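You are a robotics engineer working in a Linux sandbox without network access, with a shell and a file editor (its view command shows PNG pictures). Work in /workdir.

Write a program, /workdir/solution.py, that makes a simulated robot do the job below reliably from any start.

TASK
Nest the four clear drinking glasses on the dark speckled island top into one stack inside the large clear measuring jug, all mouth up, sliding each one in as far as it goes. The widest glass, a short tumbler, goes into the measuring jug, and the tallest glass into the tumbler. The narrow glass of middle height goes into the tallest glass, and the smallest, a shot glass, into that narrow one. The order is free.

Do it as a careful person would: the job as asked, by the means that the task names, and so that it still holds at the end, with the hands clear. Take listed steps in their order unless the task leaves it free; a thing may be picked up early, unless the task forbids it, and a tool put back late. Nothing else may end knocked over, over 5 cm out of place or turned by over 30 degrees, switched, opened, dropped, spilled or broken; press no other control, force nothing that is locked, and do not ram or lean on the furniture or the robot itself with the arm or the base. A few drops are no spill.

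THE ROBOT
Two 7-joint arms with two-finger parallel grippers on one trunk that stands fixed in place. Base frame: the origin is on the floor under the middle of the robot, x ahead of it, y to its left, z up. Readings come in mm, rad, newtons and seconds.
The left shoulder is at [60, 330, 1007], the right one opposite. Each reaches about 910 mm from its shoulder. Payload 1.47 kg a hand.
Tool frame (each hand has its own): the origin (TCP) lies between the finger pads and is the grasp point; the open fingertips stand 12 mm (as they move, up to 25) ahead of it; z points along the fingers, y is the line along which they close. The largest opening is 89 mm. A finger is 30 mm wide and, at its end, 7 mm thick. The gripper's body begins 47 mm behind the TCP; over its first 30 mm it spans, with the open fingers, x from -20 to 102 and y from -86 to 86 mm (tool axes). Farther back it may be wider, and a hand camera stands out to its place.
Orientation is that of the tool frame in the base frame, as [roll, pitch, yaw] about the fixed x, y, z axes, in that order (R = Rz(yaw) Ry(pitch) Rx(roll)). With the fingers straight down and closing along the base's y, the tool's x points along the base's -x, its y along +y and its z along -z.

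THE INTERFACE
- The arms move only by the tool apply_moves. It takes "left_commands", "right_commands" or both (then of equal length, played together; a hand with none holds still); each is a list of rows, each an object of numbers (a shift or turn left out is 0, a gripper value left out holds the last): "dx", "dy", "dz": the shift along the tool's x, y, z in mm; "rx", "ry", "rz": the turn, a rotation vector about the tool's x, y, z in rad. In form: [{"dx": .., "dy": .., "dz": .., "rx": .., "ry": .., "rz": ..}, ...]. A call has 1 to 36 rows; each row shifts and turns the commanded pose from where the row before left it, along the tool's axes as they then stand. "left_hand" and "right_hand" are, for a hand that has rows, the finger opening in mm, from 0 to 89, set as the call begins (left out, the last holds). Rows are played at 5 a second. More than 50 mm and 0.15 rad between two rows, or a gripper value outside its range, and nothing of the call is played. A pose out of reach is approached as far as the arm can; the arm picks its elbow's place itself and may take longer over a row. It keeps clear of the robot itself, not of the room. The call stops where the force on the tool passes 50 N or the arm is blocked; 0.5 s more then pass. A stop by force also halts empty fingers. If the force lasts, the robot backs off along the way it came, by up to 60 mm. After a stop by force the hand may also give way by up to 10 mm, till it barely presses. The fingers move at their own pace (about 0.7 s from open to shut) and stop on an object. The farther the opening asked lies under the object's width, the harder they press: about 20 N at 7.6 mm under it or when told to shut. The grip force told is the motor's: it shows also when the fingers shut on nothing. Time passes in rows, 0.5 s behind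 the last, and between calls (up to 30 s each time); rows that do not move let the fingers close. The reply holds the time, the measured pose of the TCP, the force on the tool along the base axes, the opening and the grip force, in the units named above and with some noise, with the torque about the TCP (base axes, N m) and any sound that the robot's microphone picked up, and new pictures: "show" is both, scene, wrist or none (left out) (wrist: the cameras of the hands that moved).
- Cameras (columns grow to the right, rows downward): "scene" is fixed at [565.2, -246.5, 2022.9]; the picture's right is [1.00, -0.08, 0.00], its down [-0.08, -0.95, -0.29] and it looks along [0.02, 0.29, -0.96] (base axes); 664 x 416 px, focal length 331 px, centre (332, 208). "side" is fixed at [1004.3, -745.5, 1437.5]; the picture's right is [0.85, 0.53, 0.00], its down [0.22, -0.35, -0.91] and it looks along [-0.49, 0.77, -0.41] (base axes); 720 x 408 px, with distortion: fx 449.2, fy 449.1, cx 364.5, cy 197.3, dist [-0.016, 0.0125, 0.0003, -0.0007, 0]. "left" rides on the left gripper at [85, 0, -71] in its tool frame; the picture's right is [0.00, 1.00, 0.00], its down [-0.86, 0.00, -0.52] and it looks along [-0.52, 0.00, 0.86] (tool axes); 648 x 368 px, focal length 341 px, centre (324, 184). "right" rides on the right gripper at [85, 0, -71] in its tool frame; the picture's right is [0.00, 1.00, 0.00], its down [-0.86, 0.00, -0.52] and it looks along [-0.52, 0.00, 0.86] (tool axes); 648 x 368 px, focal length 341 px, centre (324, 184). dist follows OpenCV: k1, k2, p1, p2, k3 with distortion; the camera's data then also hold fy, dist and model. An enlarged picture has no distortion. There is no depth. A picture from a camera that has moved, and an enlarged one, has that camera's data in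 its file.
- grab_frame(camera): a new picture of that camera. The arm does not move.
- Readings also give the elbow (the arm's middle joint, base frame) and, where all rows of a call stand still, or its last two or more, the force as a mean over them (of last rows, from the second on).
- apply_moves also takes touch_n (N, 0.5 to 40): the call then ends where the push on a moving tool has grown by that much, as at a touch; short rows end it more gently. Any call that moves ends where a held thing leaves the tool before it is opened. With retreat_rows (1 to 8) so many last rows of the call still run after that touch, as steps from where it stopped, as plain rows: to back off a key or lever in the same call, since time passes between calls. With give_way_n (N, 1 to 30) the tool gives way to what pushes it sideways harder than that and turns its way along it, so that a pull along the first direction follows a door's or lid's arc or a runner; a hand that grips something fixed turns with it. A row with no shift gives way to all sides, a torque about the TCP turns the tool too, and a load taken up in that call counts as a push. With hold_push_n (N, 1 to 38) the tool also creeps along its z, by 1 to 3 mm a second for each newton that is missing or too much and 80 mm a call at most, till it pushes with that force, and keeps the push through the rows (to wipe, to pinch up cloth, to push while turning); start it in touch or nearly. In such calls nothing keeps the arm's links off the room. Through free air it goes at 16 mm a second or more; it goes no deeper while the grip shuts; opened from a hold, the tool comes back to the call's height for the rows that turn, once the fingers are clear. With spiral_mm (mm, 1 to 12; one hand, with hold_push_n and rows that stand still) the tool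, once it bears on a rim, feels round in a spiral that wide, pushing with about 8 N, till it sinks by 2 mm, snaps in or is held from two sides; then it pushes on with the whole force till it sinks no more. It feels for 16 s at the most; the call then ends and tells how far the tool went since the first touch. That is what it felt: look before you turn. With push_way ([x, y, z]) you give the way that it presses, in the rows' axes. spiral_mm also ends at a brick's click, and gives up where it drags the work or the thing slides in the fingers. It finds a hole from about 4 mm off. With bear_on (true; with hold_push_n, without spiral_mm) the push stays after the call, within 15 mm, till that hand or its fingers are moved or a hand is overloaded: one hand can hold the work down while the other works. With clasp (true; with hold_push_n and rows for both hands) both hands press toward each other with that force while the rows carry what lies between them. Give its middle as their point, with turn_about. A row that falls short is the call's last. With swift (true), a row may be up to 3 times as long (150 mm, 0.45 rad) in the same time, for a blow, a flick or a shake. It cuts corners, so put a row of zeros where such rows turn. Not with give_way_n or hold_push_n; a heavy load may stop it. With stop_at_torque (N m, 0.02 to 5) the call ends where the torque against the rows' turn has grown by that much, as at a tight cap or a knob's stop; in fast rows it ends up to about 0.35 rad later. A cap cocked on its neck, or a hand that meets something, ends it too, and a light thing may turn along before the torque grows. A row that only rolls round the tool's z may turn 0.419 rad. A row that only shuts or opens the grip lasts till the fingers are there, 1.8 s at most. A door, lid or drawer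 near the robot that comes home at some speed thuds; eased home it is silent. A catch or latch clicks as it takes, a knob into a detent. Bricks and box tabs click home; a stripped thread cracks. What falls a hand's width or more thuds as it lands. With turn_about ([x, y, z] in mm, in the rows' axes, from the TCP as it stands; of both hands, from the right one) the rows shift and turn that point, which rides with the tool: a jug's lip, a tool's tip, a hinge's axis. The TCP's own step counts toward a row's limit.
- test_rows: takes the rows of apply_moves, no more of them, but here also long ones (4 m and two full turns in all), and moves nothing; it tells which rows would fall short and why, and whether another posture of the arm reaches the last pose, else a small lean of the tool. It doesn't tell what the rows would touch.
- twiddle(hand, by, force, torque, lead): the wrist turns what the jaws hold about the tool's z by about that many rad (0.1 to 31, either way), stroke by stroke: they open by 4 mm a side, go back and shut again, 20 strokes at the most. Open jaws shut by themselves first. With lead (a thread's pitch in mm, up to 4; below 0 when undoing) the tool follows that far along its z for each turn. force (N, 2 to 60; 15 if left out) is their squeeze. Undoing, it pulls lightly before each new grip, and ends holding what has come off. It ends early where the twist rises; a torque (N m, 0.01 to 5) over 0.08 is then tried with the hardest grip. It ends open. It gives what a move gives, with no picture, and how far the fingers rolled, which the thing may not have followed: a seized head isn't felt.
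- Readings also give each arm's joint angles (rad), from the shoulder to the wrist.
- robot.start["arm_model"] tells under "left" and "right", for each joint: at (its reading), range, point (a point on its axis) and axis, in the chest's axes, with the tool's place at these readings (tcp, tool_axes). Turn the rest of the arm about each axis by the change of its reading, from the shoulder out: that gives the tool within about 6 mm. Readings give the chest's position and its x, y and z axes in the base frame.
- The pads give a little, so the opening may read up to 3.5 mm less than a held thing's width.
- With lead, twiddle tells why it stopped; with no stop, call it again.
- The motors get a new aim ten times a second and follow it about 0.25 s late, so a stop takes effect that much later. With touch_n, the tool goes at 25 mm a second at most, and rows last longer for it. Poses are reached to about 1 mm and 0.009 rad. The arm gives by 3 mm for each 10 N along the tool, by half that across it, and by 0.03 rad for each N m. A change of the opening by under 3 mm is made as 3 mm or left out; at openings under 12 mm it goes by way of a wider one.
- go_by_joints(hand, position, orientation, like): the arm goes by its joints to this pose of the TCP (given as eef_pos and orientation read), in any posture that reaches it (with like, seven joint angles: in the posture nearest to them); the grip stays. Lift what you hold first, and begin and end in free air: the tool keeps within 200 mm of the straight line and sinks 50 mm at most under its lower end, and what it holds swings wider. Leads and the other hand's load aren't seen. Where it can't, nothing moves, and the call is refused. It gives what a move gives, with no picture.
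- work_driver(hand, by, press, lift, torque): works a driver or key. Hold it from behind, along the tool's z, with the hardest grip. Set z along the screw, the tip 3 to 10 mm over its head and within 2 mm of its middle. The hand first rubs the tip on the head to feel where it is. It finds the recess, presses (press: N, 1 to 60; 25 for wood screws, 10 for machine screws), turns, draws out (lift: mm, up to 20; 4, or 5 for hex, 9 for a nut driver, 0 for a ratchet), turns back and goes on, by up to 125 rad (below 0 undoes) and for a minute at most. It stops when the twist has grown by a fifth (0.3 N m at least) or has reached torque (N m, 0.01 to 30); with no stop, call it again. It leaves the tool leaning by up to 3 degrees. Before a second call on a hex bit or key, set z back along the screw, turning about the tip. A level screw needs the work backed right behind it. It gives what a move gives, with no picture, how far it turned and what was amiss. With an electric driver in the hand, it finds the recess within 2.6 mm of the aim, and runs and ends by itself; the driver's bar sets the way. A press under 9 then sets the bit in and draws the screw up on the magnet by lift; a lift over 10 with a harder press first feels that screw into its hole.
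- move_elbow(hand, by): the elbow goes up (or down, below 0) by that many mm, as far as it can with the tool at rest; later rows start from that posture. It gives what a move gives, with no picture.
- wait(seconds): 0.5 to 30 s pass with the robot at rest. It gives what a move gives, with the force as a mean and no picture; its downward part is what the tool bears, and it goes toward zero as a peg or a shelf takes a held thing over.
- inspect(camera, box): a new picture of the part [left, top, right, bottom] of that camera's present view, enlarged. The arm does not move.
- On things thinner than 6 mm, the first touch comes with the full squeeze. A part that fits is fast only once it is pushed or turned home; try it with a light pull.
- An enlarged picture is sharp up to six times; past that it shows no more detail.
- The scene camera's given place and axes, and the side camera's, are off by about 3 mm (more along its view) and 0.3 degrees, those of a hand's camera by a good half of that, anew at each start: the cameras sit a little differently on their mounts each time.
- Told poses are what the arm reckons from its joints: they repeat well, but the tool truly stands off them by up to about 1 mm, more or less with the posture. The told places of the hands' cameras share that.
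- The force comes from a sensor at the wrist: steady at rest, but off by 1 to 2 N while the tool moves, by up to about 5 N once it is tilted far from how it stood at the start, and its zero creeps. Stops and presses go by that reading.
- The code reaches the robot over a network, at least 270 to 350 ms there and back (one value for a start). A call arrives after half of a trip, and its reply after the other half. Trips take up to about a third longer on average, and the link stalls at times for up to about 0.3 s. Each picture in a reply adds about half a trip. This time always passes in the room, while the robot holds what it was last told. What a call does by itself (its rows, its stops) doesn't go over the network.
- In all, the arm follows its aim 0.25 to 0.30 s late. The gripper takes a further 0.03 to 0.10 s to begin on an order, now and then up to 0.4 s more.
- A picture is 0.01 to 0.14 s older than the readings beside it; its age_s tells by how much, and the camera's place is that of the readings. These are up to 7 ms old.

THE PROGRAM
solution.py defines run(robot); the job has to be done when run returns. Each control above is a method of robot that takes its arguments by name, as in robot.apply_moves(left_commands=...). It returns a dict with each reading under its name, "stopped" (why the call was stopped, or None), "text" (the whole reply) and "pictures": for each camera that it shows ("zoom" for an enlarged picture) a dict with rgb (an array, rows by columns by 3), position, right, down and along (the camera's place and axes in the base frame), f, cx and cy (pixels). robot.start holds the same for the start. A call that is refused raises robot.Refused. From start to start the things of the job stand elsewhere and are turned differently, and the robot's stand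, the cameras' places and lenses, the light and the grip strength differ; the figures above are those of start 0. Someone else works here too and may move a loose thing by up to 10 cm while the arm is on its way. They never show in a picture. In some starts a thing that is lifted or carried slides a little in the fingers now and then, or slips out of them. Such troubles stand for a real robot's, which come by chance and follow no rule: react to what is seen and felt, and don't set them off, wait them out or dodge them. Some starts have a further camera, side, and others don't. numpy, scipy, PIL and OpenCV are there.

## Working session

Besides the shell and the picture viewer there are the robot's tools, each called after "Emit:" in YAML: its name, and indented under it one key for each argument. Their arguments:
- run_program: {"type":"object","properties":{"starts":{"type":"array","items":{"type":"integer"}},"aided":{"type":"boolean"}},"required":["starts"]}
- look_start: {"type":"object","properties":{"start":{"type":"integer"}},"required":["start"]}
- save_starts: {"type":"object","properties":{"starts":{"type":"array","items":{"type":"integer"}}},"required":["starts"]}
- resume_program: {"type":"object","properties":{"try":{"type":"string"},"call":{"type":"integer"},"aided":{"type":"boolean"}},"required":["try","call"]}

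Start 0 reads:
clock: 0.0
left_eef_pos: [345.7, 183.2, 1235.2]
left_orientation: [3.138, -0.003, -3.14]
left_force: [0.0, 0.0, 0.0]
left_moment: [0.0, 0.0, 0.0]
left_finger_gap: 88.8
left_grip_force: 0.1
left_joint angles: [1.244, -0.436, -0.489, 1.599, -0.213, 1.93, -2.417]
left_elbow: [57.1, 414.9, 1291.9]
right_eef_pos: [366.4, -138.1, 1235.4]
right_orientation: [-3.14, -0.002, 3.142]
right_force: [0.0, 0.0, 0.0]
right_moment: [0.0, 0.0, 0.0]
right_finger_gap: 88.8
right_grip_force: 0.1
right_joint angles: [1.023, -0.253, -0.353, 1.492, -0.093, 1.887, -2.489]
right_elbow: [62.0, -361.0, 1302.9]
chest position: [0.1, 0.2, 1007.1]
chest axes: [[1.0, -0.0004, 0.0], [0.0004, 1.0, 0.0], [0.0, 0.0, 1.0]]
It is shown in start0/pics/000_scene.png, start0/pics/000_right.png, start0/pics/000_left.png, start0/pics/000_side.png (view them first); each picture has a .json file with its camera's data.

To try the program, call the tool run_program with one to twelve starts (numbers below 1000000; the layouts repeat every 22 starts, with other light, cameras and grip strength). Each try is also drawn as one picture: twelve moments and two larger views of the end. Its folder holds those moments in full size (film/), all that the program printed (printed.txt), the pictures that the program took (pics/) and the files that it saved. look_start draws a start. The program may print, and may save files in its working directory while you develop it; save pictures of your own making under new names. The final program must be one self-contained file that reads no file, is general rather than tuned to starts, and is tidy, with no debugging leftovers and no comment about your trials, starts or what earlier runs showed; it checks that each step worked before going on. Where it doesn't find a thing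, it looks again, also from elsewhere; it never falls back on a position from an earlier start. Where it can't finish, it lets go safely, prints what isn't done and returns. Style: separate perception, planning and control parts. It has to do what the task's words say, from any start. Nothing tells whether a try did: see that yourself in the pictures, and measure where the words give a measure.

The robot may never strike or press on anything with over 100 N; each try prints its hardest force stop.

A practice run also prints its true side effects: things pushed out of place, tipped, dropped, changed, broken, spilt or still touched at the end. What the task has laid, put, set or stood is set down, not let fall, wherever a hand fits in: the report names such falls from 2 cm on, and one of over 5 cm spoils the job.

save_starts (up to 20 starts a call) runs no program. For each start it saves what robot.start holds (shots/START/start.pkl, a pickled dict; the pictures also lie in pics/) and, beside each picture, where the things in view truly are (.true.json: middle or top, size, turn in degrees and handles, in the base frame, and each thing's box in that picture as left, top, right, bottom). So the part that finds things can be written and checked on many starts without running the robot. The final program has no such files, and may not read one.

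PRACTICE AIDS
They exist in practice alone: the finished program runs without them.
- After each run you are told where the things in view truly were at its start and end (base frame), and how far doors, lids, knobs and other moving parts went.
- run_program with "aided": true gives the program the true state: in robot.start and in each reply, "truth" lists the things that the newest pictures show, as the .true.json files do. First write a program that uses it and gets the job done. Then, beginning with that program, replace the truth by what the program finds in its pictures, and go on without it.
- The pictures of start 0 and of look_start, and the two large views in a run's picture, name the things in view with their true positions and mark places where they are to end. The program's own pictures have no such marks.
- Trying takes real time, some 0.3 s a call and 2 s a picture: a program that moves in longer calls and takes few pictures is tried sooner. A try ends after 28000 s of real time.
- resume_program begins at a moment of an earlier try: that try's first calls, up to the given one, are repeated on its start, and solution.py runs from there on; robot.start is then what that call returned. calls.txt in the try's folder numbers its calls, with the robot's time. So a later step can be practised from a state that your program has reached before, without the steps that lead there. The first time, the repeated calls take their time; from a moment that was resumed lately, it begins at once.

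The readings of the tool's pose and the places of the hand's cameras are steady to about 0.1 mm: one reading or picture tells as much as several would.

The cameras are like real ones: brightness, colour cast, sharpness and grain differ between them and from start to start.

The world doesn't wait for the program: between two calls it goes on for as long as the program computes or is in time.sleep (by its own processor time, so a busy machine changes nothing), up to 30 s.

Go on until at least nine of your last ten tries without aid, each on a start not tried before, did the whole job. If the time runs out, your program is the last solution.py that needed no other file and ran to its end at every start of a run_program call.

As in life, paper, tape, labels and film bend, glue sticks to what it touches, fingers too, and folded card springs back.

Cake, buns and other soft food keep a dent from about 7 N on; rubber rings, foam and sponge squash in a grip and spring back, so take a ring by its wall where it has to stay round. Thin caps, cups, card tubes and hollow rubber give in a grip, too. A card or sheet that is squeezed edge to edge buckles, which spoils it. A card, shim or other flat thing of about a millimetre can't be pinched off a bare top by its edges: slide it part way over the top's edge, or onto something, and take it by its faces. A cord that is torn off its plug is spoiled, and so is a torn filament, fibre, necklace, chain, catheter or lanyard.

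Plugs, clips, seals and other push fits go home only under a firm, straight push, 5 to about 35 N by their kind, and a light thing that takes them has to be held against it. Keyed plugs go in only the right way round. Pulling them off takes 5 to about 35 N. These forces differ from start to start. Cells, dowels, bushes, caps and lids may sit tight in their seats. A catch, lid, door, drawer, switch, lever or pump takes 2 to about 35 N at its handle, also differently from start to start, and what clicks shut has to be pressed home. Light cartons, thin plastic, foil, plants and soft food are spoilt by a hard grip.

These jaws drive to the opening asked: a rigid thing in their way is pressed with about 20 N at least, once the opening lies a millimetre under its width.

```bash
cd /workdir; ls -laR . | head -50; cat start0/pics/*.json; nproc; free -g; python3 -c "import cv2, scipy, numpy; print(cv2.__version__, scipy.__version__, numpy.__version__)"; pip list 2>/dev/null
```

```text
.:
total 16
drwxr-xr-x  4 agent agent 4096 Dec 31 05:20 .
drwxr-xr-x 22 root  root  4096 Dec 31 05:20 ..
drwxr-xr-x  2 agent agent 4096 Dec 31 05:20 pics
drwxr-xr-x  3 agent agent 4096 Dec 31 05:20 start0

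./pics:
total 8
drwxr-xr-x 2 agent agent 4096 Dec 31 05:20 .
drwxr-xr-x 4 agent agent 4096 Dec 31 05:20 ..

./start0:
total 12
drwxr-xr-x 3 agent agent 4096 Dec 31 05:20 .
drwxr-xr-x 4 agent agent 4096 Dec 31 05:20 ..
drwxr-xr-x 2 agent agent 4096 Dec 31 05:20 pics

./start0/pics:
total 1684
drwxr-xr-x 2 agent agent   4096 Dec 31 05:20 .
drwxr-xr-x 3 agent agent   4096 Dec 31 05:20 ..
-rw-r--r-- 1 agent agent    191 Jan  1  1970 000_left.json
-rw-r--r-- 1 agent agent 353437 Jan  1  1970 000_left.png
-rw-r--r-- 1 agent agent    196 Jan  1  1970 000_right.json
-rw-r--r-- 1 agent agent 377190 Jan  1  1970 000_right.png
-rw-r--r-- 1 agent agent    197 Jan  1  1970 000_scene.json
-rw-r--r-- 1 agent agent 457050 Jan  1  1970 000_scene.png
-rw-r--r-- 1 agent agent    273 Jan  1  1970 000_side.json
-rw-r--r-- 1 agent agent 502679 Jan  1  1970 000_side.png
{"position": [261.4, 183.1, 1306.9], "right": [-0.0027, 1.0, 0.0025], "down": [0.8572, 0.0011, 0.515], "along": [0.515, 0.0035, -0.8572], "f": 341.1, "cx": 324.0, "cy": 184.0, "age_s": 0.111}{"position": [280.5, -138.0, 1306.1], "right": [-0.0008, 1.0, -0.0029], "down": [0.8562, 0.0023, 0.5166], "along": [0.5166, -0.0021, -0.8562], "f": 341.1, "cx": 324.0, "cy": 184.0, "age_s": 0.114}{"position": [565.2, -246.5, 2022.9], "right": [0.9965, -0.0833, 0.0], "down": [-0.0798, -0.9539, -0.2895], "along": [0.0241, 0.2885, -0.9572], "f": 330.6, "cx": 332.0, "cy": 208.0, "age_s": 0.117}{"position": [1004.3, -745.5, 1437.5], "right": [0.8451, 0.5347, 0.0], "down": [0.2192, -0.3465, -0.9121], "along": [-0.4877, 0.7708, -0.41], "f": 449.2, "cx": 364.5, "cy": 197.3, "fy": 449.1, "dist": [-0.016, 0.0125, 0.0003, -0.0007, 0], "model": "radial", "age_s": 0.115}2
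               total        used        free      shared  buff/cache   available
Mem:               3           0           3           0           0           3
Swap:              0           0           0
4.12.0 1.16.1 2.3.5
```

View /workdir/start0/pics/000_scene.png

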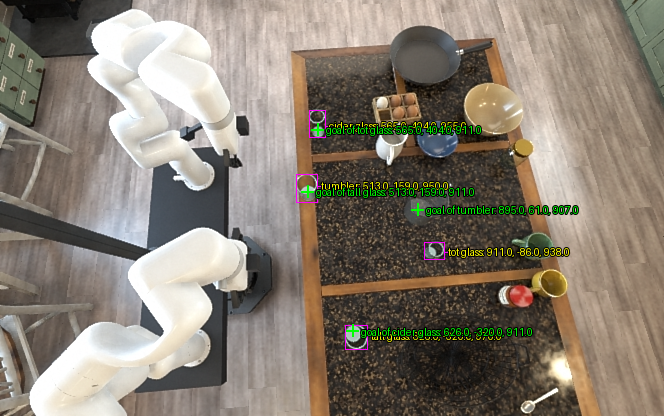

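View /workdir/start0/pics/000_right.png

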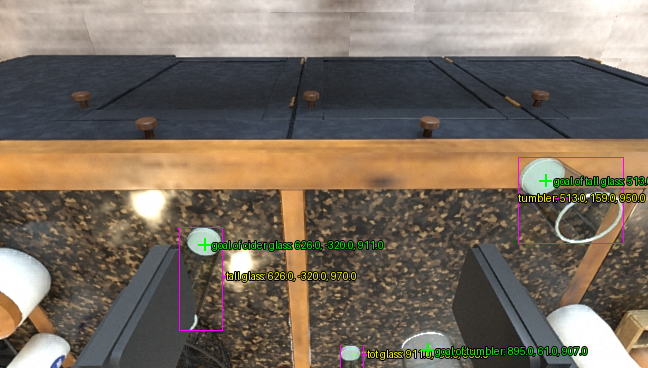

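View /workdir/start0/pics/000_left.png

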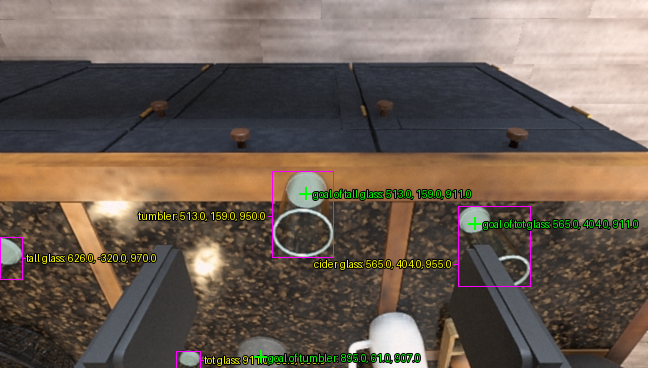

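View /workdir/start0/pics/000_side.png

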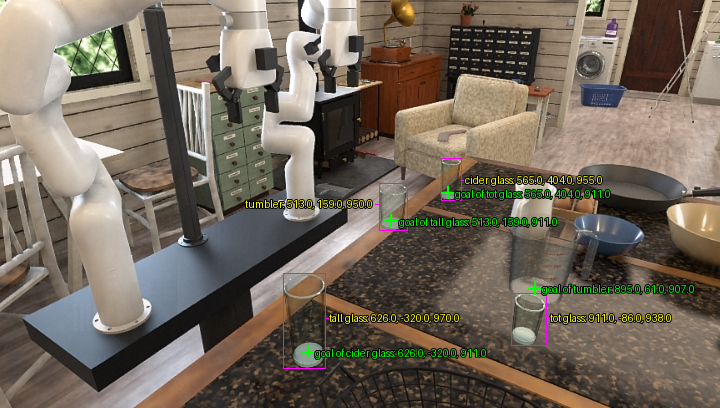

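Emit:
save_starts:
  starts: [0,1,2,3,4,5,6,7,8,9,10,11,12,13,14,15,16,17,18,19]

```text
shots/0: start.pkl, pics/000_scene.true.json, pics/000_right.true.json, pics/000_left.true.json, pics/000_side.true.json
shots/1: start.pkl, pics/000_scene.true.json, pics/000_right.true.json, pics/000_left.true.json, pics/000_side.true.json
shots/2: start.pkl, pics/000_scene.true.json, pics/000_right.true.json, pics/000_left.true.json, pics/000_side.true.json
shots/3: start.pkl, pics/000_scene.true.json, pics/000_right.true.json, pics/000_left.true.json, pics/000_side.true.json
shots/4: start.pkl, pics/000_scene.true.json, pics/000_right.true.json, pics/000_left.true.json, pics/000_side.true.json
shots/5: start.pkl, pics/000_scene.true.json, pics/000_right.true.json, pics/000_left.true.json, pics/000_side.true.json
shots/6: start.pkl, pics/000_scene.true.json, pics/000_right.true.json, pics/000_left.true.json, pics/000_side.true.json
shots/7: start.pkl, pics/000_scene.true.json, pics/000_right.true.json, pics/000_left.true.json, pics/000_side.true.json
shots/8: start.pkl, pics/000_scene.true.json, pics/000_right.true.json, pics/000_left.true.json, pics/000_side.true.json
shots/9: start.pkl, pics/000_scene.true.json, pics/000_right.true.json, pics/000_left.true.json, pics/000_side.true.json
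shots/10: start.pkl, pics/000_scene.true.json, pics/000_right.true.json, pics/000_left.true.json, pics/000_side.true.json
shots/11: start.pkl, pics/000_scene.true.json, pics/000_right.true.json, pics/000_left.true.json, pics/000_side.true.json
shots/12: start.pkl, pics/000_scene.true.json, pics/000_right.true.json, pics/000_left.true.json, pics/000_side.true.json
shots/13: start.pkl, pics/000_scene.true.json, pics/000_right.true.json, pics/000_left.true.json, pics/000_side.true.json
shots/14: start.pkl, pics/000_scene.true.json, pics/000_right.true.json, pics/000_left.true.json, pics/000_side.true.json
shots/15: start.pkl, pics/000_scene.true.json, pics/000_right.true.json, pics/000_left.true.json, pics/000_side.true.json
shots/16: start.pkl, pics/000_scene.true.json, pics/000_right.true.json, pics/000_left.true.json, pics/000_side.true.json
shots/17: start.pkl, pics/000_scene.true.json, pics/000_right.true.json, pics/000_left.true.json, pics/000_side.true.json
shots/18: start.pkl, pics/000_scene.true.json, pics/000_right.true.json, pics/000_left.true.json, pics/000_side.true.json
shots/19: start.pkl, pics/000_scene.true.json, pics/000_right.true.json, pics/000_left.true.json, pics/000_side.true.json
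```

Emit:
save_starts:
  starts: [20,21,22,23,24,25,26,27,28,29,30,31,32,33,34,35,36,37,38,39]

```text
shots/20: start.pkl, pics/000_scene.true.json, pics/000_right.true.json, pics/000_left.true.json, pics/000_side.true.json
shots/21: start.pkl, pics/000_scene.true.json, pics/000_right.true.json, pics/000_left.true.json, pics/000_side.true.json
shots/22: start.pkl, pics/000_scene.true.json, pics/000_right.true.json, pics/000_left.true.json, pics/000_side.true.json
shots/23: start.pkl, pics/000_scene.true.json, pics/000_right.true.json, pics/000_left.true.json, pics/000_side.true.json
shots/24: start.pkl, pics/000_scene.true.json, pics/000_right.true.json, pics/000_left.true.json, pics/000_side.true.json
shots/25: start.pkl, pics/000_scene.true.json, pics/000_right.true.json, pics/000_left.true.json, pics/000_side.true.json
shots/26: start.pkl, pics/000_scene.true.json, pics/000_right.true.json, pics/000_left.true.json, pics/000_side.true.json
shots/27: start.pkl, pics/000_scene.true.json, pics/000_right.true.json, pics/000_left.true.json, pics/000_side.true.json
shots/28: start.pkl, pics/000_scene.true.json, pics/000_right.true.json, pics/000_left.true.json, pics/000_side.true.json
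shots/29: start.pkl, pics/000_scene.true.json, pics/000_right.true.json, pics/000_left.true.json, pics/000_side.true.json
shots/30: start.pkl, pics/000_scene.true.json, pics/000_right.true.json, pics/000_left.true.json, pics/000_side.true.json
shots/31: start.pkl, pics/000_scene.true.json, pics/000_right.true.json, pics/000_left.true.json, pics/000_side.true.json
shots/32: start.pkl, pics/000_scene.true.json, pics/000_right.true.json, pics/000_left.true.json, pics/000_side.true.json
shots/33: start.pkl, pics/000_scene.true.json, pics/000_right.true.json, pics/000_left.true.json, pics/000_side.true.json
shots/34: start.pkl, pics/000_scene.true.json, pics/000_right.true.json, pics/000_left.true.json, pics/000_side.true.json
shots/35: start.pkl, pics/000_scene.true.json, pics/000_right.true.json, pics/000_left.true.json, pics/000_side.true.json
shots/36: start.pkl, pics/000_scene.true.json, pics/000_right.true.json, pics/000_left.true.json, pics/000_side.true.json
shots/37: start.pkl, pics/000_scene.true.json, pics/000_right.true.json, pics/000_left.true.json, pics/000_side.true.json
shots/38: start.pkl, pics/000_scene.true.json, pics/000_right.true.json, pics/000_left.true.json, pics/000_side.true.json
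shots/39: start.pkl, pics/000_scene.true.json, pics/000_right.true.json, pics/000_left.true.json, pics/000_side.true.json
```

```bash
cd /workdir; ls -R shots/0; for f in shots/0/pics/*.true.json; do echo $f; cat $f; echo; done; python3 -c "
import pickle
d=pickle.load(open('shots/0/start.pkl','rb'))
for k,v in d.items():
    if k=='pictures':
        for c,p in v.items():
            print(c,{a:(b if a!='rgb' else (b.shape,b.dtype)) for a,b in p.items()})
    else: print(k,':',v)
"
```

```text
shots/0:
pics
start.pkl

shots/0/pics:
000_left.json
000_left.png
000_left.true.json
000_right.json
000_right.png
000_right.true.json
000_scene.json
000_scene.png
000_scene.true.json
000_side.json
000_side.png
000_side.true.json
shots/0/pics/000_left.true.json
{"time_s": 0.0, "things": [{"name": "tumbler", "centre": [513.0, 159.0, 950.0], "size": [70.0, 67.0, 100.0], "yaw": 97.0, "tilt": 0, "foot_top_z": [900.0, 1000.0], "box": [272, 171, 333, 257]}, {"name": "measuring jug", "top": [895.0, 61.0, 904.0], "size": [72.0, 72.0], "yaw": 33.0}, {"name": "tall glass", "centre": [626.0, -320.0, 970.0], "size": [62.0, 59.0, 140.0], "yaw": -148.0, "tilt": 0, "foot_top_z": [900.0, 1040.0], "box": [0, 237, 22, 279]}, {"name": "tumbler", "top": [513.0, 159.0, 908.0], "size": [40.0, 40.0], "yaw": 97.0}, {"name": "cider glass", "centre": [565.0, 404.0, 955.0], "size": [54.0, 51.0, 110.0], "yaw": 106.0, "tilt": 0, "foot_top_z": [900.0, 1010.0], "box": [458, 206, 530, 286]}, {"name": "tall glass", "top": [626.0, -320.0, 908.0], "size": [35.0, 35.0], "yaw": -148.0}, {"name": "tot glass", "centre": [911.0, -86.0, 938.0], "size": [48.0, 46.0, 75.0], "yaw": -109.0, "tilt": 0, "foot_top_z": [900.0, 975.0], "box": [176, 351, 200, 368]}, {"name": "cider glass", "top": [565.0, 404.0, 908.0], "size": [30.0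, 30.0], "yaw": 106.0}]}
shots/0/pics/000_right.true.json
{"time_s": 0.0, "things": [{"name": "tumbler", "centre": [513.0, 159.0, 950.0], "size": [70.0, 67.0, 100.0], "yaw": 97.0, "tilt": 0, "foot_top_z": [900.0, 1000.0], "box": [518, 157, 623, 243]}, {"name": "measuring jug", "top": [895.0, 61.0, 904.0], "size": [72.0, 72.0], "yaw": 33.0}, {"name": "tall glass", "centre": [626.0, -320.0, 970.0], "size": [62.0, 59.0, 140.0], "yaw": -148.0, "tilt": 0, "foot_top_z": [900.0, 1040.0], "box": [179, 227, 222, 330]}, {"name": "tumbler", "top": [513.0, 159.0, 908.0], "size": [40.0, 40.0], "yaw": 97.0}, {"name": "cider glass", "centre": [565.0, 404.0, 955.0], "size": [54.0, 51.0, 110.0], "yaw": 106.0, "tilt": 0, "foot_top_z": [900.0, 1010.0]}, {"name": "tall glass", "top": [626.0, -320.0, 908.0], "size": [35.0, 35.0], "yaw": -148.0}, {"name": "tot glass", "centre": [911.0, -86.0, 938.0], "size": [48.0, 46.0, 75.0], "yaw": -109.0, "tilt": 0, "foot_top_z": [900.0, 975.0], "box": [340, 345, 363, 368]}, {"name": "cider glass", "top": [565.0, 404.0, 908.0], "size": [30.0, 30.0], "yaw": 106.0}]}
shots/0/pics/000_scene.true.json
{"time_s": 0.0, "things": [{"name": "tumbler", "centre": [513.0, 159.0, 950.0], "size": [70.0, 67.0, 100.0], "yaw": 97.0, "tilt": 0, "foot_top_z": [900.0, 1000.0], "box": [296, 174, 317, 202]}, {"name": "measuring jug", "top": [895.0, 61.0, 904.0], "size": [72.0, 72.0], "yaw": 33.0}, {"name": "tall glass", "centre": [626.0, -320.0, 970.0], "size": [62.0, 59.0, 140.0], "yaw": -148.0, "tilt": 0, "foot_top_z": [900.0, 1040.0], "box": [345, 325, 367, 349]}, {"name": "tumbler", "top": [513.0, 159.0, 908.0], "size": [40.0, 40.0], "yaw": 97.0}, {"name": "cider glass", "centre": [565.0, 404.0, 955.0], "size": [54.0, 51.0, 110.0], "yaw": 106.0, "tilt": 0, "foot_top_z": [900.0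, 1010.0], "box": [309, 110, 325, 137]}, {"name": "tall glass", "top": [626.0, -320.0, 908.0], "size": [35.0, 35.0], "yaw": -148.0}, {"name": "tot glass", "centre": [911.0, -86.0, 938.0], "size": [48.0, 46.0, 75.0], "yaw": -109.0, "tilt": 0, "foot_top_z": [900.0, 975.0], "box": [424, 242, 444, 259]}, {"name": "cider glass", "top": [565.0, 404.0, 908.0], "size": [30.0, 30.0], "yaw": 106.0}]}
shots/0/pics/000_side.true.json
{"time_s": 0.0, "things": [{"name": "tumbler", "centre": [513.0, 159.0, 950.0], "size": [70.0, 67.0, 100.0], "yaw": 97.0, "tilt": 0, "foot_top_z": [900.0, 1000.0], "box": [379, 183, 407, 230]}, {"name": "measuring jug", "top": [895.0, 61.0, 904.0], "size": [72.0, 72.0], "yaw": 33.0}, {"name": "tall glass", "centre": [626.0, -320.0, 970.0], "size": [62.0, 59.0, 140.0], "yaw": -148.0, "tilt": 0, "foot_top_z": [900.0, 1040.0], "box": [283, 273, 325, 368]}, {"name": "tumbler", "top": [513.0, 159.0, 908.0], "size": [40.0, 40.0], "yaw": 97.0}, {"name": "cider glass", "centre": [565.0, 404.0, 955.0], "size": [54.0, 51.0, 110.0], "yaw": 106.0, "tilt": 0, "foot_top_z": [900.0, 1010.0], "box": [441, 158, 461, 200]}, {"name": "tall glass", "top": [626.0, -320.0, 908.0], "size": [35.0, 35.0], "yaw": -148.0}, {"name": "tot glass", "centre": [911.0, -86.0, 938.0], "size": [48.0, 46.0, 75.0], "yaw": -109.0, "tilt": 0, "foot_top_z": [900.0, 975.0], "box": [511, 293, 546, 345]}, {"name": "cider glass", "top": [565.0, 404.0, 908.0], "size": [30.0, 30.0], "yaw": 106.0}]}
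stopped : None
text : clock: 0.0
left_eef_pos: [345.7, 183.2, 1235.2]
left_orientation: [3.138, -0.003, -3.14]
left_force: [0.0, 0.0, 0.0]
left_moment: [0.0, 0.0, 0.0]
left_finger_gap: 88.8
left_grip_force: 0.1
left_joint angles: [1.244, -0.436, -0.489, 1.599, -0.213, 1.93, -2.417]
left_elbow: [57.1, 414.9, 1291.9]
right_eef_pos: [366.4, -138.1, 1235.4]
right_orientation: [-3.14, -0.002, 3.142]
right_force: [0.0, 0.0, 0.0]
right_moment: [0.0, 0.0, 0.0]
right_finger_gap: 88.8
right_grip_force: 0.1
right_joint angles: [1.023, -0.253, -0.353, 1.492, -0.093, 1.887, -2.489]
right_elbow: [62.0, -361.0, 1302.9]
chest position: [0.1, 0.2, 1007.1]
chest axes: [[1.0, -0.0004, 0.0], [0.0004, 1.0, 0.0], [0.0, 0.0, 1.0]]
clock : 0.0
left_eef_pos : [345.7, 183.2, 1235.2]
left_orientation : [3.138, -0.003, -3.14]
left_force : [0.0, 0.0, 0.0]
left_moment : [0.0, 0.0, 0.0]
left_finger_gap : 88.8
left_grip_force : 0.1
left_joint angles : [1.244, -0.436, -0.489, 1.599, -0.213, 1.93, -2.417]
left_elbow : [57.1, 414.9, 1291.9]
right_eef_pos : [366.4, -138.1, 1235.4]
right_orientation : [-3.14, -0.002, 3.142]
right_force : [0.0, 0.0, 0.0]
right_moment : [0.0, 0.0, 0.0]
right_finger_gap : 88.8
right_grip_force : 0.1
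right_joint angles : [1.023, -0.253, -0.353, 1.492, -0.093, 1.887, -2.489]
right_elbow : [62.0, -361.0, 1302.9]
chest position : [0.1, 0.2, 1007.1]
chest axes : [[1.0, -0.0004, 0.0], [0.0004, 1.0, 0.0], [0.0, 0.0, 1.0]]
scene {'position': array([ 565.2, -246.5, 2022.9]), 'right': array([ 0.9965, -0.0833,  0.    ]), 'down': array([-0.0798, -0.9539, -0.2895]), 'along': array([ 0.0241,  0.2885, -0.9572]), 'f': 330.6, 'cx': 332.0, 'cy': 208.0, 'age_s': 0.117, 'rgb': ((416, 664, 3), dtype('uint8'))}
right {'position': array([ 280.5, -138. , 1306.1]), 'right': array([-8.0e-04,  1.0e+00, -2.9e-03]), 'down': array([0.8562, 0.0023, 0.5166]), 'along': array([ 0.5166, -0.0021, -0.8562]), 'f': 341.1, 'cx': 324.0, 'cy': 184.0, 'age_s': 0.114, 'rgb': ((368, 648, 3), dtype('uint8'))}
left {'position': array([ 261.4,  183.1, 1306.9]), 'right': array([-0.0027,  1.    ,  0.0025]), 'down': array([0.8572, 0.0011, 0.515 ]), 'along': array([ 0.515 ,  0.0035, -0.8572]), 'f': 341.1, 'cx': 324.0, 'cy': 184.0, 'age_s': 0.111, 'rgb': ((368, 648, 3), dtype('uint8'))}
side {'position': array([1004.3, -745.5, 1437.5]), 'right': array([0.8451, 0.5347, 0.    ]), 'down': array([ 0.2192, -0.3465, -0.9121]), 'along': array([-0.4877,  0.7708, -0.41  ]), 'f': 449.2, 'cx': 364.5, 'cy': 197.3, 'fy': 449.1, 'dist': array([-0.016 ,  0.0125,  0.0003, -0.0007,  0.    ]), 'model': 'radial', 'age_s': 0.115, 'rgb': ((408, 720, 3), dtype('uint8'))}
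arm_model : {'left': {'at': [1.24477, -0.43563, -0.48782, 1.59802, -0.2131, 1.93016, -2.41763], 'range': [[-3.05433, 3.05433], [-2.02458, 2.05949], [-3.05433, 3.05433], [-0.05236, 3.15905], [-3.05433, 3.05433], [-1.65806, 3.10669], [-3.05433, 3.05433]], 'point': [[60.0, 330.0, 0.0], [60.0, 330.0, 0.0], [20.4, 447.1, 265.6], [57.2, 415.2, 285.2], [289.3, 232.8, 475.4], [289.3, 232.8, 475.4], [346.1, 182.9, 378.1]], 'axis': [[0.0, 0.0, -1.0], [0.9473, 0.3204, 0.0], [0.1352, -0.3997, -0.9066], [0.7006, 0.6856, -0.1978], [-0.704, 0.6191, -0.3479], [0.6602, 0.7511, 0.0005], [0.0026, -0.003, 1.0]], 'slides': [False, False, False, False, False, False, False], 'tcp': [345.7, 183.4, 228.3], 'tool_axes': [[-1.0, -0.0029, 0.0026], [-0.0029, 1.0, 0.0031], [-0.0026, 0.003, -1.0]]}, 'right': {'at': [1.02259, -0.2529, -0.35168, 1.49313, -0.09198, 1.8874, -2.48971], 'range': [[-3.05433, 3.05433], [-2.02458, 2.05949], [-3.05433, 3.05433], [-0.05236, 3.15905], [-3.05433, 3.05433], [-1.65806, 3.10669], [-3.05433, 3.05433]], 'point': [[60.0, -330.0, 0.0], [60.0, -330.0, 0.0], [21.8, -392.5, 283.7], [62.1, -361.2, 296.0], [306.1, -183.4, 475.3], [306.1, -183.4, 475.3], [366.4, -137.5, 378.2]], 'axis': [[0.0, 0.0, 1.0], [-0.8534, 0.5212, 0.0], [-0.1304, -0.2135, 0.9682], [-0.6273, 0.774, 0.0862], [0.7553, 0.5778, 0.3093], [-0.6073, 0.7945, -0.0012], [-0.001, -0.0022, -1.0]], 'slides': [False, False, False, False, False, False, False], 'tcp': [366.3, -137.8, 228.4], 'tool_axes': [[-1.0, -0.0006, 0.001], [-0.0007, 1.0, -0.0022], [-0.001, -0.0022, -1.0]]}}
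```

```bash
cd /workdir; cat > summ.py <<'E'
import json,glob,pickle,numpy as np
for s in range(40):
    th={}
    for f in glob.glob(f'shots/{s}/pics/*.true.json'):
        for t in json.load(open(f))['things']:
            if 'centre' in t: th[t['name']]=(t['centre'],t['size'],t['tilt'])
            elif t['name']=='measuring jug': th['jug']=(t['top'],t['size'],t['yaw'])
    d=pickle.load(open(f'shots/{s}/start.pkl','rb'))
    print(s,'chest',d['chest position'],'scene',d['pictures']['scene']['position'],d['pictures']['scene']['f'],d['pictures']['scene']['rgb'].shape,'wf',d['pictures']['left']['f'],d['pictures']['left']['rgb'].shape,list(d['pictures']), d['left_eef_pos'], d['right_eef_pos'])
    for k in sorted(th): print('    ',k,th[k])
E
python3 summ.py | head -150
```

```text
0 chest [0.1, 0.2, 1007.1] scene [ 565.2 -246.5 2022.9] 330.6 (416, 664, 3) wf 341.1 (368, 648, 3) ['scene', 'right', 'left', 'side'] [345.7, 183.2, 1235.2] [366.4, -138.1, 1235.4]
     cider glass ([565.0, 404.0, 955.0], [54.0, 51.0, 110.0], 0)
     jug ([895.0, 61.0, 904.0], [72.0, 72.0], 33.0)
     tall glass ([626.0, -320.0, 970.0], [62.0, 59.0, 140.0], 0)
     tot glass ([911.0, -86.0, 938.0], [48.0, 46.0, 75.0], 0)
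     tumbler ([513.0, 159.0, 950.0], [70.0, 67.0, 100.0], 0)
1 chest [0.2, 0.1, 1007.0] scene [ 873.9   53.3 1995.7] 457.6 (416, 664, 3) wf 341.1 (368, 648, 3) ['scene', 'right', 'left', 'side'] [340.9, 194.1, 1235.4] [372.2, -121.5, 1235.9]
     cider glass ([579.0, 393.0, 955.0], [54.0, 51.0, 110.0], 0)
     jug ([799.0, 55.0, 904.0], [72.0, 72.0], 172.0)
     tall glass ([726.0, -231.0, 970.0], [62.0, 59.0, 140.0], 0)
     tot glass ([863.0, -167.0, 938.0], [48.0, 46.0, 75.0], 0)
     tumbler ([580.0, -28.0, 950.0], [70.0, 67.0, 100.0], 0)
2 chest [0.1, -0.1, 1007.1] scene [ 772.   102.  2059.7] 485.9 (416, 664, 3) wf 341.1 (368, 648, 3) ['scene', 'right', 'left', 'side'] [353.9, 166.8, 1235.8] [310.3, -81.2, 1262.0]
     cider glass ([636.0, 531.0, 955.0], [54.0, 51.0, 110.0], 0)
     jug ([782.0, 43.0, 904.0], [72.0, 72.0], -20.0)
     tall glass ([738.0, -254.0, 970.0], [62.0, 59.0, 140.0], 0)
     tot glass ([773.0, -109.0, 938.0], [48.0, 46.0, 75.0], 0)
     tumbler ([578.0, 78.0, 950.0], [70.0, 67.0, 100.0], 0)
3 chest [-0.0, 0.1, 1006.9] scene [ 213.9  201.  2034. ] 531.0 (416, 664, 3) wf 341.1 (368, 648, 3) ['scene', 'right', 'left', 'side'] [315.6, 231.9, 1235.2] [309.8, -80.3, 1269.4]
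     cider glass ([542.0, 486.0, 955.0], [54.0, 51.0, 110.0], 0)
     jug ([612.0, 0.0, 904.0], [72.0, 72.0], 0.0)
     measuring jug ([627.0, 0.0, 972.0], [173.0, 120.0, 145.0], 0)
     tall glass ([537.0, -252.0, 970.0], [62.0, 59.0, 140.0], 0)
     tot glass ([727.0, -110.0, 938.0], [48.0, 46.0, 75.0], 0)
     tumbler ([516.0, 269.0, 950.0], [70.0, 67.0, 100.0], 0)
4 chest [-0.1, -0.0, 1007.1] scene [ 645.9  151.7 2112.2] 344.5 (416, 664, 3) wf 341.1 (368, 648, 3) ['scene', 'right', 'left', 'side'] [350.7, 175.3, 1236.1] [368.9, -131.4, 1235.7]
     cider glass ([503.0, 483.0, 955.0], [54.0, 51.0, 110.0], 0)
     jug ([862.0, -37.0, 904.0], [72.0, 72.0], 137.0)
     tall glass ([513.0, -231.0, 970.0], [62.0, 59.0, 140.0], 0)
     tot glass ([736.0, -173.0, 938.0], [48.0, 46.0, 75.0], 0)
     tumbler ([528.0, 75.0, 950.0], [70.0, 67.0, 100.0], 0)
5 chest [0.1, 0.0, 1007.0] scene [ 640.4   80.4 2026.1] 391.7 (416, 664, 3) wf 341.1 (368, 648, 3) ['scene', 'right', 'left', 'side'] [376.6, 107.1, 1236.0] [364.0, -144.4, 1236.5]
     cider glass ([647.0, 311.0, 955.0], [54.0, 51.0, 110.0], 0)
     jug ([789.0, -196.0, 904.0], [72.0, 72.0], 95.0)
     tall glass ([727.0, -327.0, 970.0], [62.0, 59.0, 140.0], 0)
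     tot glass ([896.0, -100.0, 938.0], [48.0, 46.0, 75.0], 0)
     tumbler ([620.0, 53.0, 950.0], [70.0, 67.0, 100.0], 0)
6 chest [-0.1, -0.1, 1006.9] scene [ 672.5  242.6 1986.8] 509.4 (416, 664, 3) wf 341.1 (368, 648, 3) ['scene', 'right', 'left', 'side'] [308.1, 241.6, 1278.5] [387.9, -53.8, 1269.6]
     cider glass ([536.0, 326.0, 955.0], [54.0, 51.0, 110.0], 0)
     jug ([745.0, 109.0, 904.0], [72.0, 72.0], -10.0)
     tall glass ([556.0, -4.0, 970.0], [62.0, 59.0, 140.0], 0)
     tot glass ([893.0, -15.0, 938.0], [48.0, 46.0, 75.0], 0)
     tumbler ([550.0, 117.0, 950.0], [70.0, 67.0, 100.0], 0)
7 chest [-0.2, -0.0, 1007.0] scene [ 500.4  210.2 2077.2] 571.5 (416, 664, 3) wf 341.1 (368, 648, 3) ['scene', 'right', 'left', 'side'] [318.7, 227.4, 1270.3] [318.6, -31.0, 1236.3]
     cider glass ([690.0, 478.0, 955.0], [54.0, 51.0, 110.0], 0)
     jug ([753.0, 3.0, 904.0], [72.0, 72.0], -43.0)
     tall glass ([512.0, -42.0, 970.0], [62.0, 59.0, 140.0], 0)
     tot glass ([947.0, -196.0, 938.0], [48.0, 46.0, 75.0], 0)
     tumbler ([526.0, 297.0, 950.0], [70.0, 67.0, 100.0], 0)
8 chest [-0.0, 0.1, 1007.0] scene [ 551.2  358.5 2017.7] 340.4 (416, 664, 3) wf 341.1 (368, 648, 3) ['scene', 'right', 'left', 'side'] [303.3, 248.3, 1276.0] [314.8, -61.0, 1236.2]
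     cider glass ([598.0, 545.0, 955.0], [54.0, 51.0, 110.0], 0)
     jug ([848.0, -14.0, 904.0], [72.0, 72.0], -117.0)
     tall glass ([542.0, -40.0, 970.0], [62.0, 59.0, 140.0], 0)
     tot glass ([747.0, -184.0, 938.0], [48.0, 46.0, 75.0], 0)
     tumbler ([685.0, 92.0, 950.0], [70.0, 67.0, 100.0], 0)
9 chest [-0.1, -0.1, 1006.9] scene [ 367.6 -123.7 2079.8] 440.8 (416, 664, 3) wf 341.1 (368, 648, 3) ['scene', 'right', 'left', 'side'] [362.9, 146.8, 1235.7] [278.2, -157.7, 1303.8]
     cider glass ([538.0, 368.0, 955.0], [54.0, 51.0, 110.0], 0)
     jug ([735.0, -171.0, 904.0], [72.0, 72.0], 0.0)
     tall glass ([553.0, -386.0, 970.0], [62.0, 59.0, 140.0], 0)
     tot glass ([920.0, -196.0, 938.0], [48.0, 46.0, 75.0], 0)
     tumbler ([607.0, 164.0, 950.0], [70.0, 67.0, 100.0], 0)
10 chest [0.1, 0.1, 1007.0] scene [ 733.7  222.3 1979.1] 430.0 (416, 664, 3) wf 341.1 (368, 648, 3) ['scene', 'right', 'left', 'side'] [283.2, 149.3, 1307.0] [316.8, -47.0, 1274.1]
     cider glass ([660.0, 403.0, 955.0], [54.0, 51.0, 110.0], 0)
     jug ([676.0, 0.0, 904.0], [72.0, 72.0], 0.0)
     tall glass ([779.0, -146.0, 970.0], [62.0, 59.0, 140.0], 0)
     tot glass ([893.0, -60.0, 938.0], [48.0, 46.0, 75.0], 0)
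     tumbler ([567.0, 211.0, 950.0], [70.0, 67.0, 100.0], 0)
11 chest [-0.0, -0.0, 1007.1] scene [ 454.8 -167.5 2021.6] 346.0 (416, 664, 3) wf 341.1 (368, 648, 3) ['scene', 'right', 'left', 'side'] [290.7, 136.9, 1279.5] [356.1, -162.5, 1236.4]
     cider glass ([528.0, 285.0, 955.0], [54.0, 51.0, 110.0], 0)
     jug ([610.0, 0.0, 904.0], [72.0, 72.0], 0.0)
     measuring jug ([625.0, 0.0, 972.0], [173.0, 120.0, 145.0], 0)
     tall glass ([610.0, -353.0, 970.0], [62.0, 59.0, 140.0], 0)
     tot glass ([811.0, -63.0, 938.0], [48.0, 46.0, 75.0], 0)
     tumbler ([539.0, 135.0, 950.0], [70.0, 67.0, 100.0], 0)
12 chest [-0.1, 0.1, 1007.2] scene [ 360.3  274.2 2087.8] 381.5 (416, 664, 3) wf 341.1 (368, 648, 3) ['scene', 'right', 'left', 'side'] [290.5, 135.6, 1276.6] [372.2, -121.9, 1236.0]
     cider glass ([586.0, 487.0, 955.0], [54.0, 51.0, 110.0], 0)
     jug ([770.0, 61.0, 904.0], [72.0, 72.0], 178.0)
     tall glass ([524.0, -332.0, 970.0], [62.0, 59.0, 140.0], 0)
     tot glass ([855.0, -145.0, 938.0], [48.0, 46.0, 75.0], 0)
     tumbler ([535.0, -10.0, 950.0], [70.0, 67.0, 100.0], 0)
13 chest [-0.0, 0.1, 1007.0] scene [ 473.4   96.6 1979.4] 399.3 (416, 664, 3) wf 341.1 (368, 648, 3) ['scene', 'right', 'left', 'side'] [313.0, 235.2, 1284.1] [310.2, -77.5, 1235.6]
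     cider glass ([559.0, 333.0, 955.0], [54.0, 51.0, 110.0], 0)
     jug ([789.0, 67.0, 904.0], [72.0, 72.0], 0.0)
     tall glass ([605.0, 12.0, 970.0], [62.0, 59.0, 140.0], 0)
     tot glass ([886.0, -142.0, 938.0], [48.0, 46.0, 75.0], 0)
     tumbler ([592.0, 190.0, 950.0], [70.0, 67.0, 100.0], 0)
14 chest [0.0, -0.0, 1006.9] scene [ 337.4 -327.4 2091. ] 509.3 (416, 664, 3) wf 341.1 (368, 648, 3) ['scene', 'right', 'left', 'side'] [319.3, -29.2, 1236.0] [249.9, -300.7, 1286.7]
     cider glass ([791.0, -123.0, 955.0], [54.0, 51.0, 110.0], 0)
     jug ([550.0, -491.0, 904.0], [72.0, 72.0], 117.0)
     tall glass ([221.0, -675.0, 970.0], [62.0, 59.0, 140.0], 0)
     tot glass ([438.0, -613.0, 938.0], [48.0, 46.0, 75.0], 0)
     tumbler ([578.0, -292.0, 950.0], [70.0, 67.0, 100.0], 0)
15 chest [-0.1, -0.1, 1007.1] scene [ 424.1 -192.1 2316.2] 571.5 (416, 664, 3) wf 341.1 (368, 648, 3) ['scene', 'right', 'left', 'side'] [284.7, 146.7, 1299.1] [368.1, -134.8, 1236.4]
     cider glass ([604.0, 383.0, 955.0], [54.0, 51.0, 110.0], 0)
     jug ([843.0, -62.0, 904.0], [72.0, 72.0], 86.0)
     tall glass ([713.0, -167.0, 970.0], [62.0, 59.0, 140.0], 0)
     tot glass ([800.0, -230.0, 938.0], [48.0, 46.0, 75.0], 0)
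     tumbler ([638.0, 112.0, 950.0], [70.0, 67.0, 100.0], 0)
16 chest [-0.0, -0.1, 1007.1] scene [ 646.2 -205.4 1955.6] 462.5 (416, 664, 3) wf 341.1 (368, 648, 3) ['scene', 'right', 'left', 'side'] [355.8, 163.5, 1236.4] [354.4, -164.3, 1235.7]
     cider glass ([634.0, 223.0, 955.0], [54.0, 51.0, 110.0], 0)
     jug ([719.0, 38.0, 904.0], [72.0, 72.0], 63.0)
     tall glass ([547.0, -301.0, 970.0], [62.0, 59.0, 140.0], 0)
     tot glass ([739.0, -119.0, 938.0], [48.0, 46.0, 75.0], 0)
     tumbler ([520.0, 180.0, 950.0], [70.0, 67.0, 100.0], 0)
17 chest [-0.1, -0.0, 1007.1] scene [ 694.7  334.2 2003. ] 445.2 (416, 664, 3) wf 341.1 (368, 648, 3) ['scene', 'right', 'left', 'side'] [308.4, 239.6, 1236.3] [312.7, -71.1, 1236.2]
     cider glass ([540.0, 503.0, 955.0], [54.0, 51.0, 110.0], 0)
     jug ([813.0, -89.0, 904.0], [72.0, 72.0], -60.0)
     tall glass ([539.0, 4.0, 970.0], [62.0, 59.0, 140.0], 0)
     tot glass ([670.0, -200.0, 938.0], [48.0, 46.0, 75.0], 0)
     tumbler ([625.0, 102.0, 950.0], [70.0, 67.0, 100.0], 0)
18 chest [-0.0, 0.1, 1007.0] scene [ 345.5  337.1 2138.4] 320.1 (416, 664, 3) wf 341.1 (368, 648, 3) ['scene', 'right', 'left', 'side'] [311.0, 237.4, 1276.5] [317.0, -49.4, 1236.1]
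     cider glass ([510.0, 566.0, 955.0], [54.0, 51.0, 110.0], 0)
     jug ([772.0, 65.0, 904.0], [72.0, 72.0], -55.0)
     tall glass ([514.0, -309.0, 970.0], [62.0, 59.0, 140.0], 0)
     tot glass ([845.0, -125.0, 938.0], [48.0, 46.0, 75.0], 0)
     tumbler ([602.0, 302.0, 950.0], [70.0, 67.0, 100.0], 0)
19 chest [-0.2, 0.0, 1007.0] scene [ 565.   -36.8 2112.3] 335.6 (416, 664, 3) wf 341.1 (368, 648, 3) ['scene', 'right', 'left', 'side'] [355.7, 164.6, 1236.0] [365.4, -140.9, 1235.9]
     cider glass ([606.0, 459.0, 955.0], [54.0, 51.0, 110.0], 0)
     jug ([723.0, -45.0, 904.0], [72.0, 72.0], 15.0)
     tall glass ([548.0, -329.0, 970.0], [62.0, 59.0, 140.0], 0)
     tot glass ([905.0, -129.0, 938.0], [48.0, 46.0, 75.0], 0)
     tumbler ([513.0, -7.0, 950.0], [70.0, 67.0, 100.0], 0)
20 chest [0.1, -0.1, 1007.0] scene [ 484.8   -5.1 1985.2] 537.4 (416, 664, 3) wf 341.1 (368, 648, 3) ['scene', 'right', 'left', 'side'] [297.6, 117.6, 1291.4] [305.1, -97.3, 1264.1]
     cider glass ([603.0, 220.0, 955.0], [54.0, 51.0, 110.0], 0)
     jug ([713.0, -131.0, 904.0], [72.0, 72.0], 26.0)
     tall glass ([562.0, -38.0, 970.0], [62.0, 59.0, 140.0], 0)
     tot glass ([885.0, -187.0, 938.0], [48.0, 46.0, 75.0], 0)
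     tumbler ([520.0, 93.0, 950.0], [70.0, 67.0, 100.0], 0)
21 chest [0.0, -0.1, 1007.1] scene [ 563.4  -46.4 2049.6] 366.8 (416, 664, 3) wf 341.1 (368, 648, 3) ['scene', 'right', 'left', 'side'] [291.5, 132.4, 1287.9] [346.2, -182.5, 1235.5]
     cider glass ([523.0, 389.0, 955.0], [54.0, 51.0, 110.0], 0)
     jug ([745.0, -67.0, 904.0], [72.0, 72.0], -1.0)
     tall glass ([644.0, -204.0, 970.0], [62.0, 59.0, 140.0], 0)
     tot glass ([902.0, -153.0, 938.0], [48.0, 46.0, 75.0], 0)
     tumbler ([523.0, -63.0, 950.0], [70.0, 67.0, 100.0], 0)
22 chest [-0.1, 0.2, 1007.0] scene [ 410.1   13.7 2047.4] 398.4 (416, 664, 3) wf 341.1 (368, 648, 3) ['scene', 'right', 'left', 'side'] [329.2, 212.9, 1269.0] [312.1, -73.5, 1235.8]
     cider glass ([565.0, 404.0, 955.0], [54.0, 51.0, 110.0], 0)
     jug ([895.0, 61.0, 904.0], [72.0, 72.0], 33.0)
     tall glass ([626.0, -320.0, 970.0], [62.0, 59.0, 140.0], 0)
     tot glass ([911.0, -86.0, 938.0], [48.0, 46.0, 75.0], 0)
     tumbler ([513.0, 159.0, 950.0], [70.0, 67.0, 100.0], 0)
23 chest [0.1, 0.1, 1007.0] scene [ 262.5  -12.3 2331.6] 571.5 (416, 664, 3) wf 341.1 (368, 648, 3) ['scene', 'right', 'left', 'side'] [345.6, 183.6, 1235.5] [373.0, -120.1, 1235.7]
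     cider glass ([579.0, 393.0, 955.0], [54.0, 51.0, 110.0], 0)
     jug ([799.0, 55.0, 904.0], [72.0, 72.0], 172.0)
     tall glass ([726.0, -231.0, 970.0], [62.0, 59.0, 140.0], 0)
     tot glass ([863.0, -167.0, 938.0], [48.0, 46.0, 75.0], 0)
     tumbler ([580.0, -28.0, 950.0], [70.0, 67.0, 100.0], 0)
24 chest [-0.1, -0.0, 1006.9] scene [ 689.    29.4 2070.5] 367.1 (416, 664, 3) wf 341.1 (368, 648, 3) ['scene', 'right', 'left', 'side'] [292.5, 130.7, 1313.6] [312.2, -70.1, 1262.8]
     cider glass ([636.0, 531.0, 955.0], [54.0, 51.0, 110.0], 0)
     jug ([782.0, 43.0, 904.0], [72.0, 72.0], -20.0)
     tall glass ([738.0, -254.0, 970.0], [62.0, 59.0, 140.0], 0)Exception ignored on flushing sys.stdout:
BrokenPipeError: [Errno 32] Broken pipe
```

```bash
cd /workdir; mkdir -p v; python3 -c "
import pickle,numpy as np,cv2
for g in range(4):
    ims=[]
    for s in range(g*6,g*6+6):
        d=pickle.load(open(f'shots/{s}/start.pkl','rb'))
        im=cv2.resize(d['pictures']['scene']['rgb'],(664,416)).copy()
        cv2.putText(im,str(s),(5,25),0,1,(255,0,0),2)
        ims.append(im)
    o=np.vstack([np.hstack(ims[i:i+2]) for i in (0,2,4)])
    cv2.imwrite(f'v/scene{g}.png',o[...,::-1])
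"
```

```text
(no output)
```

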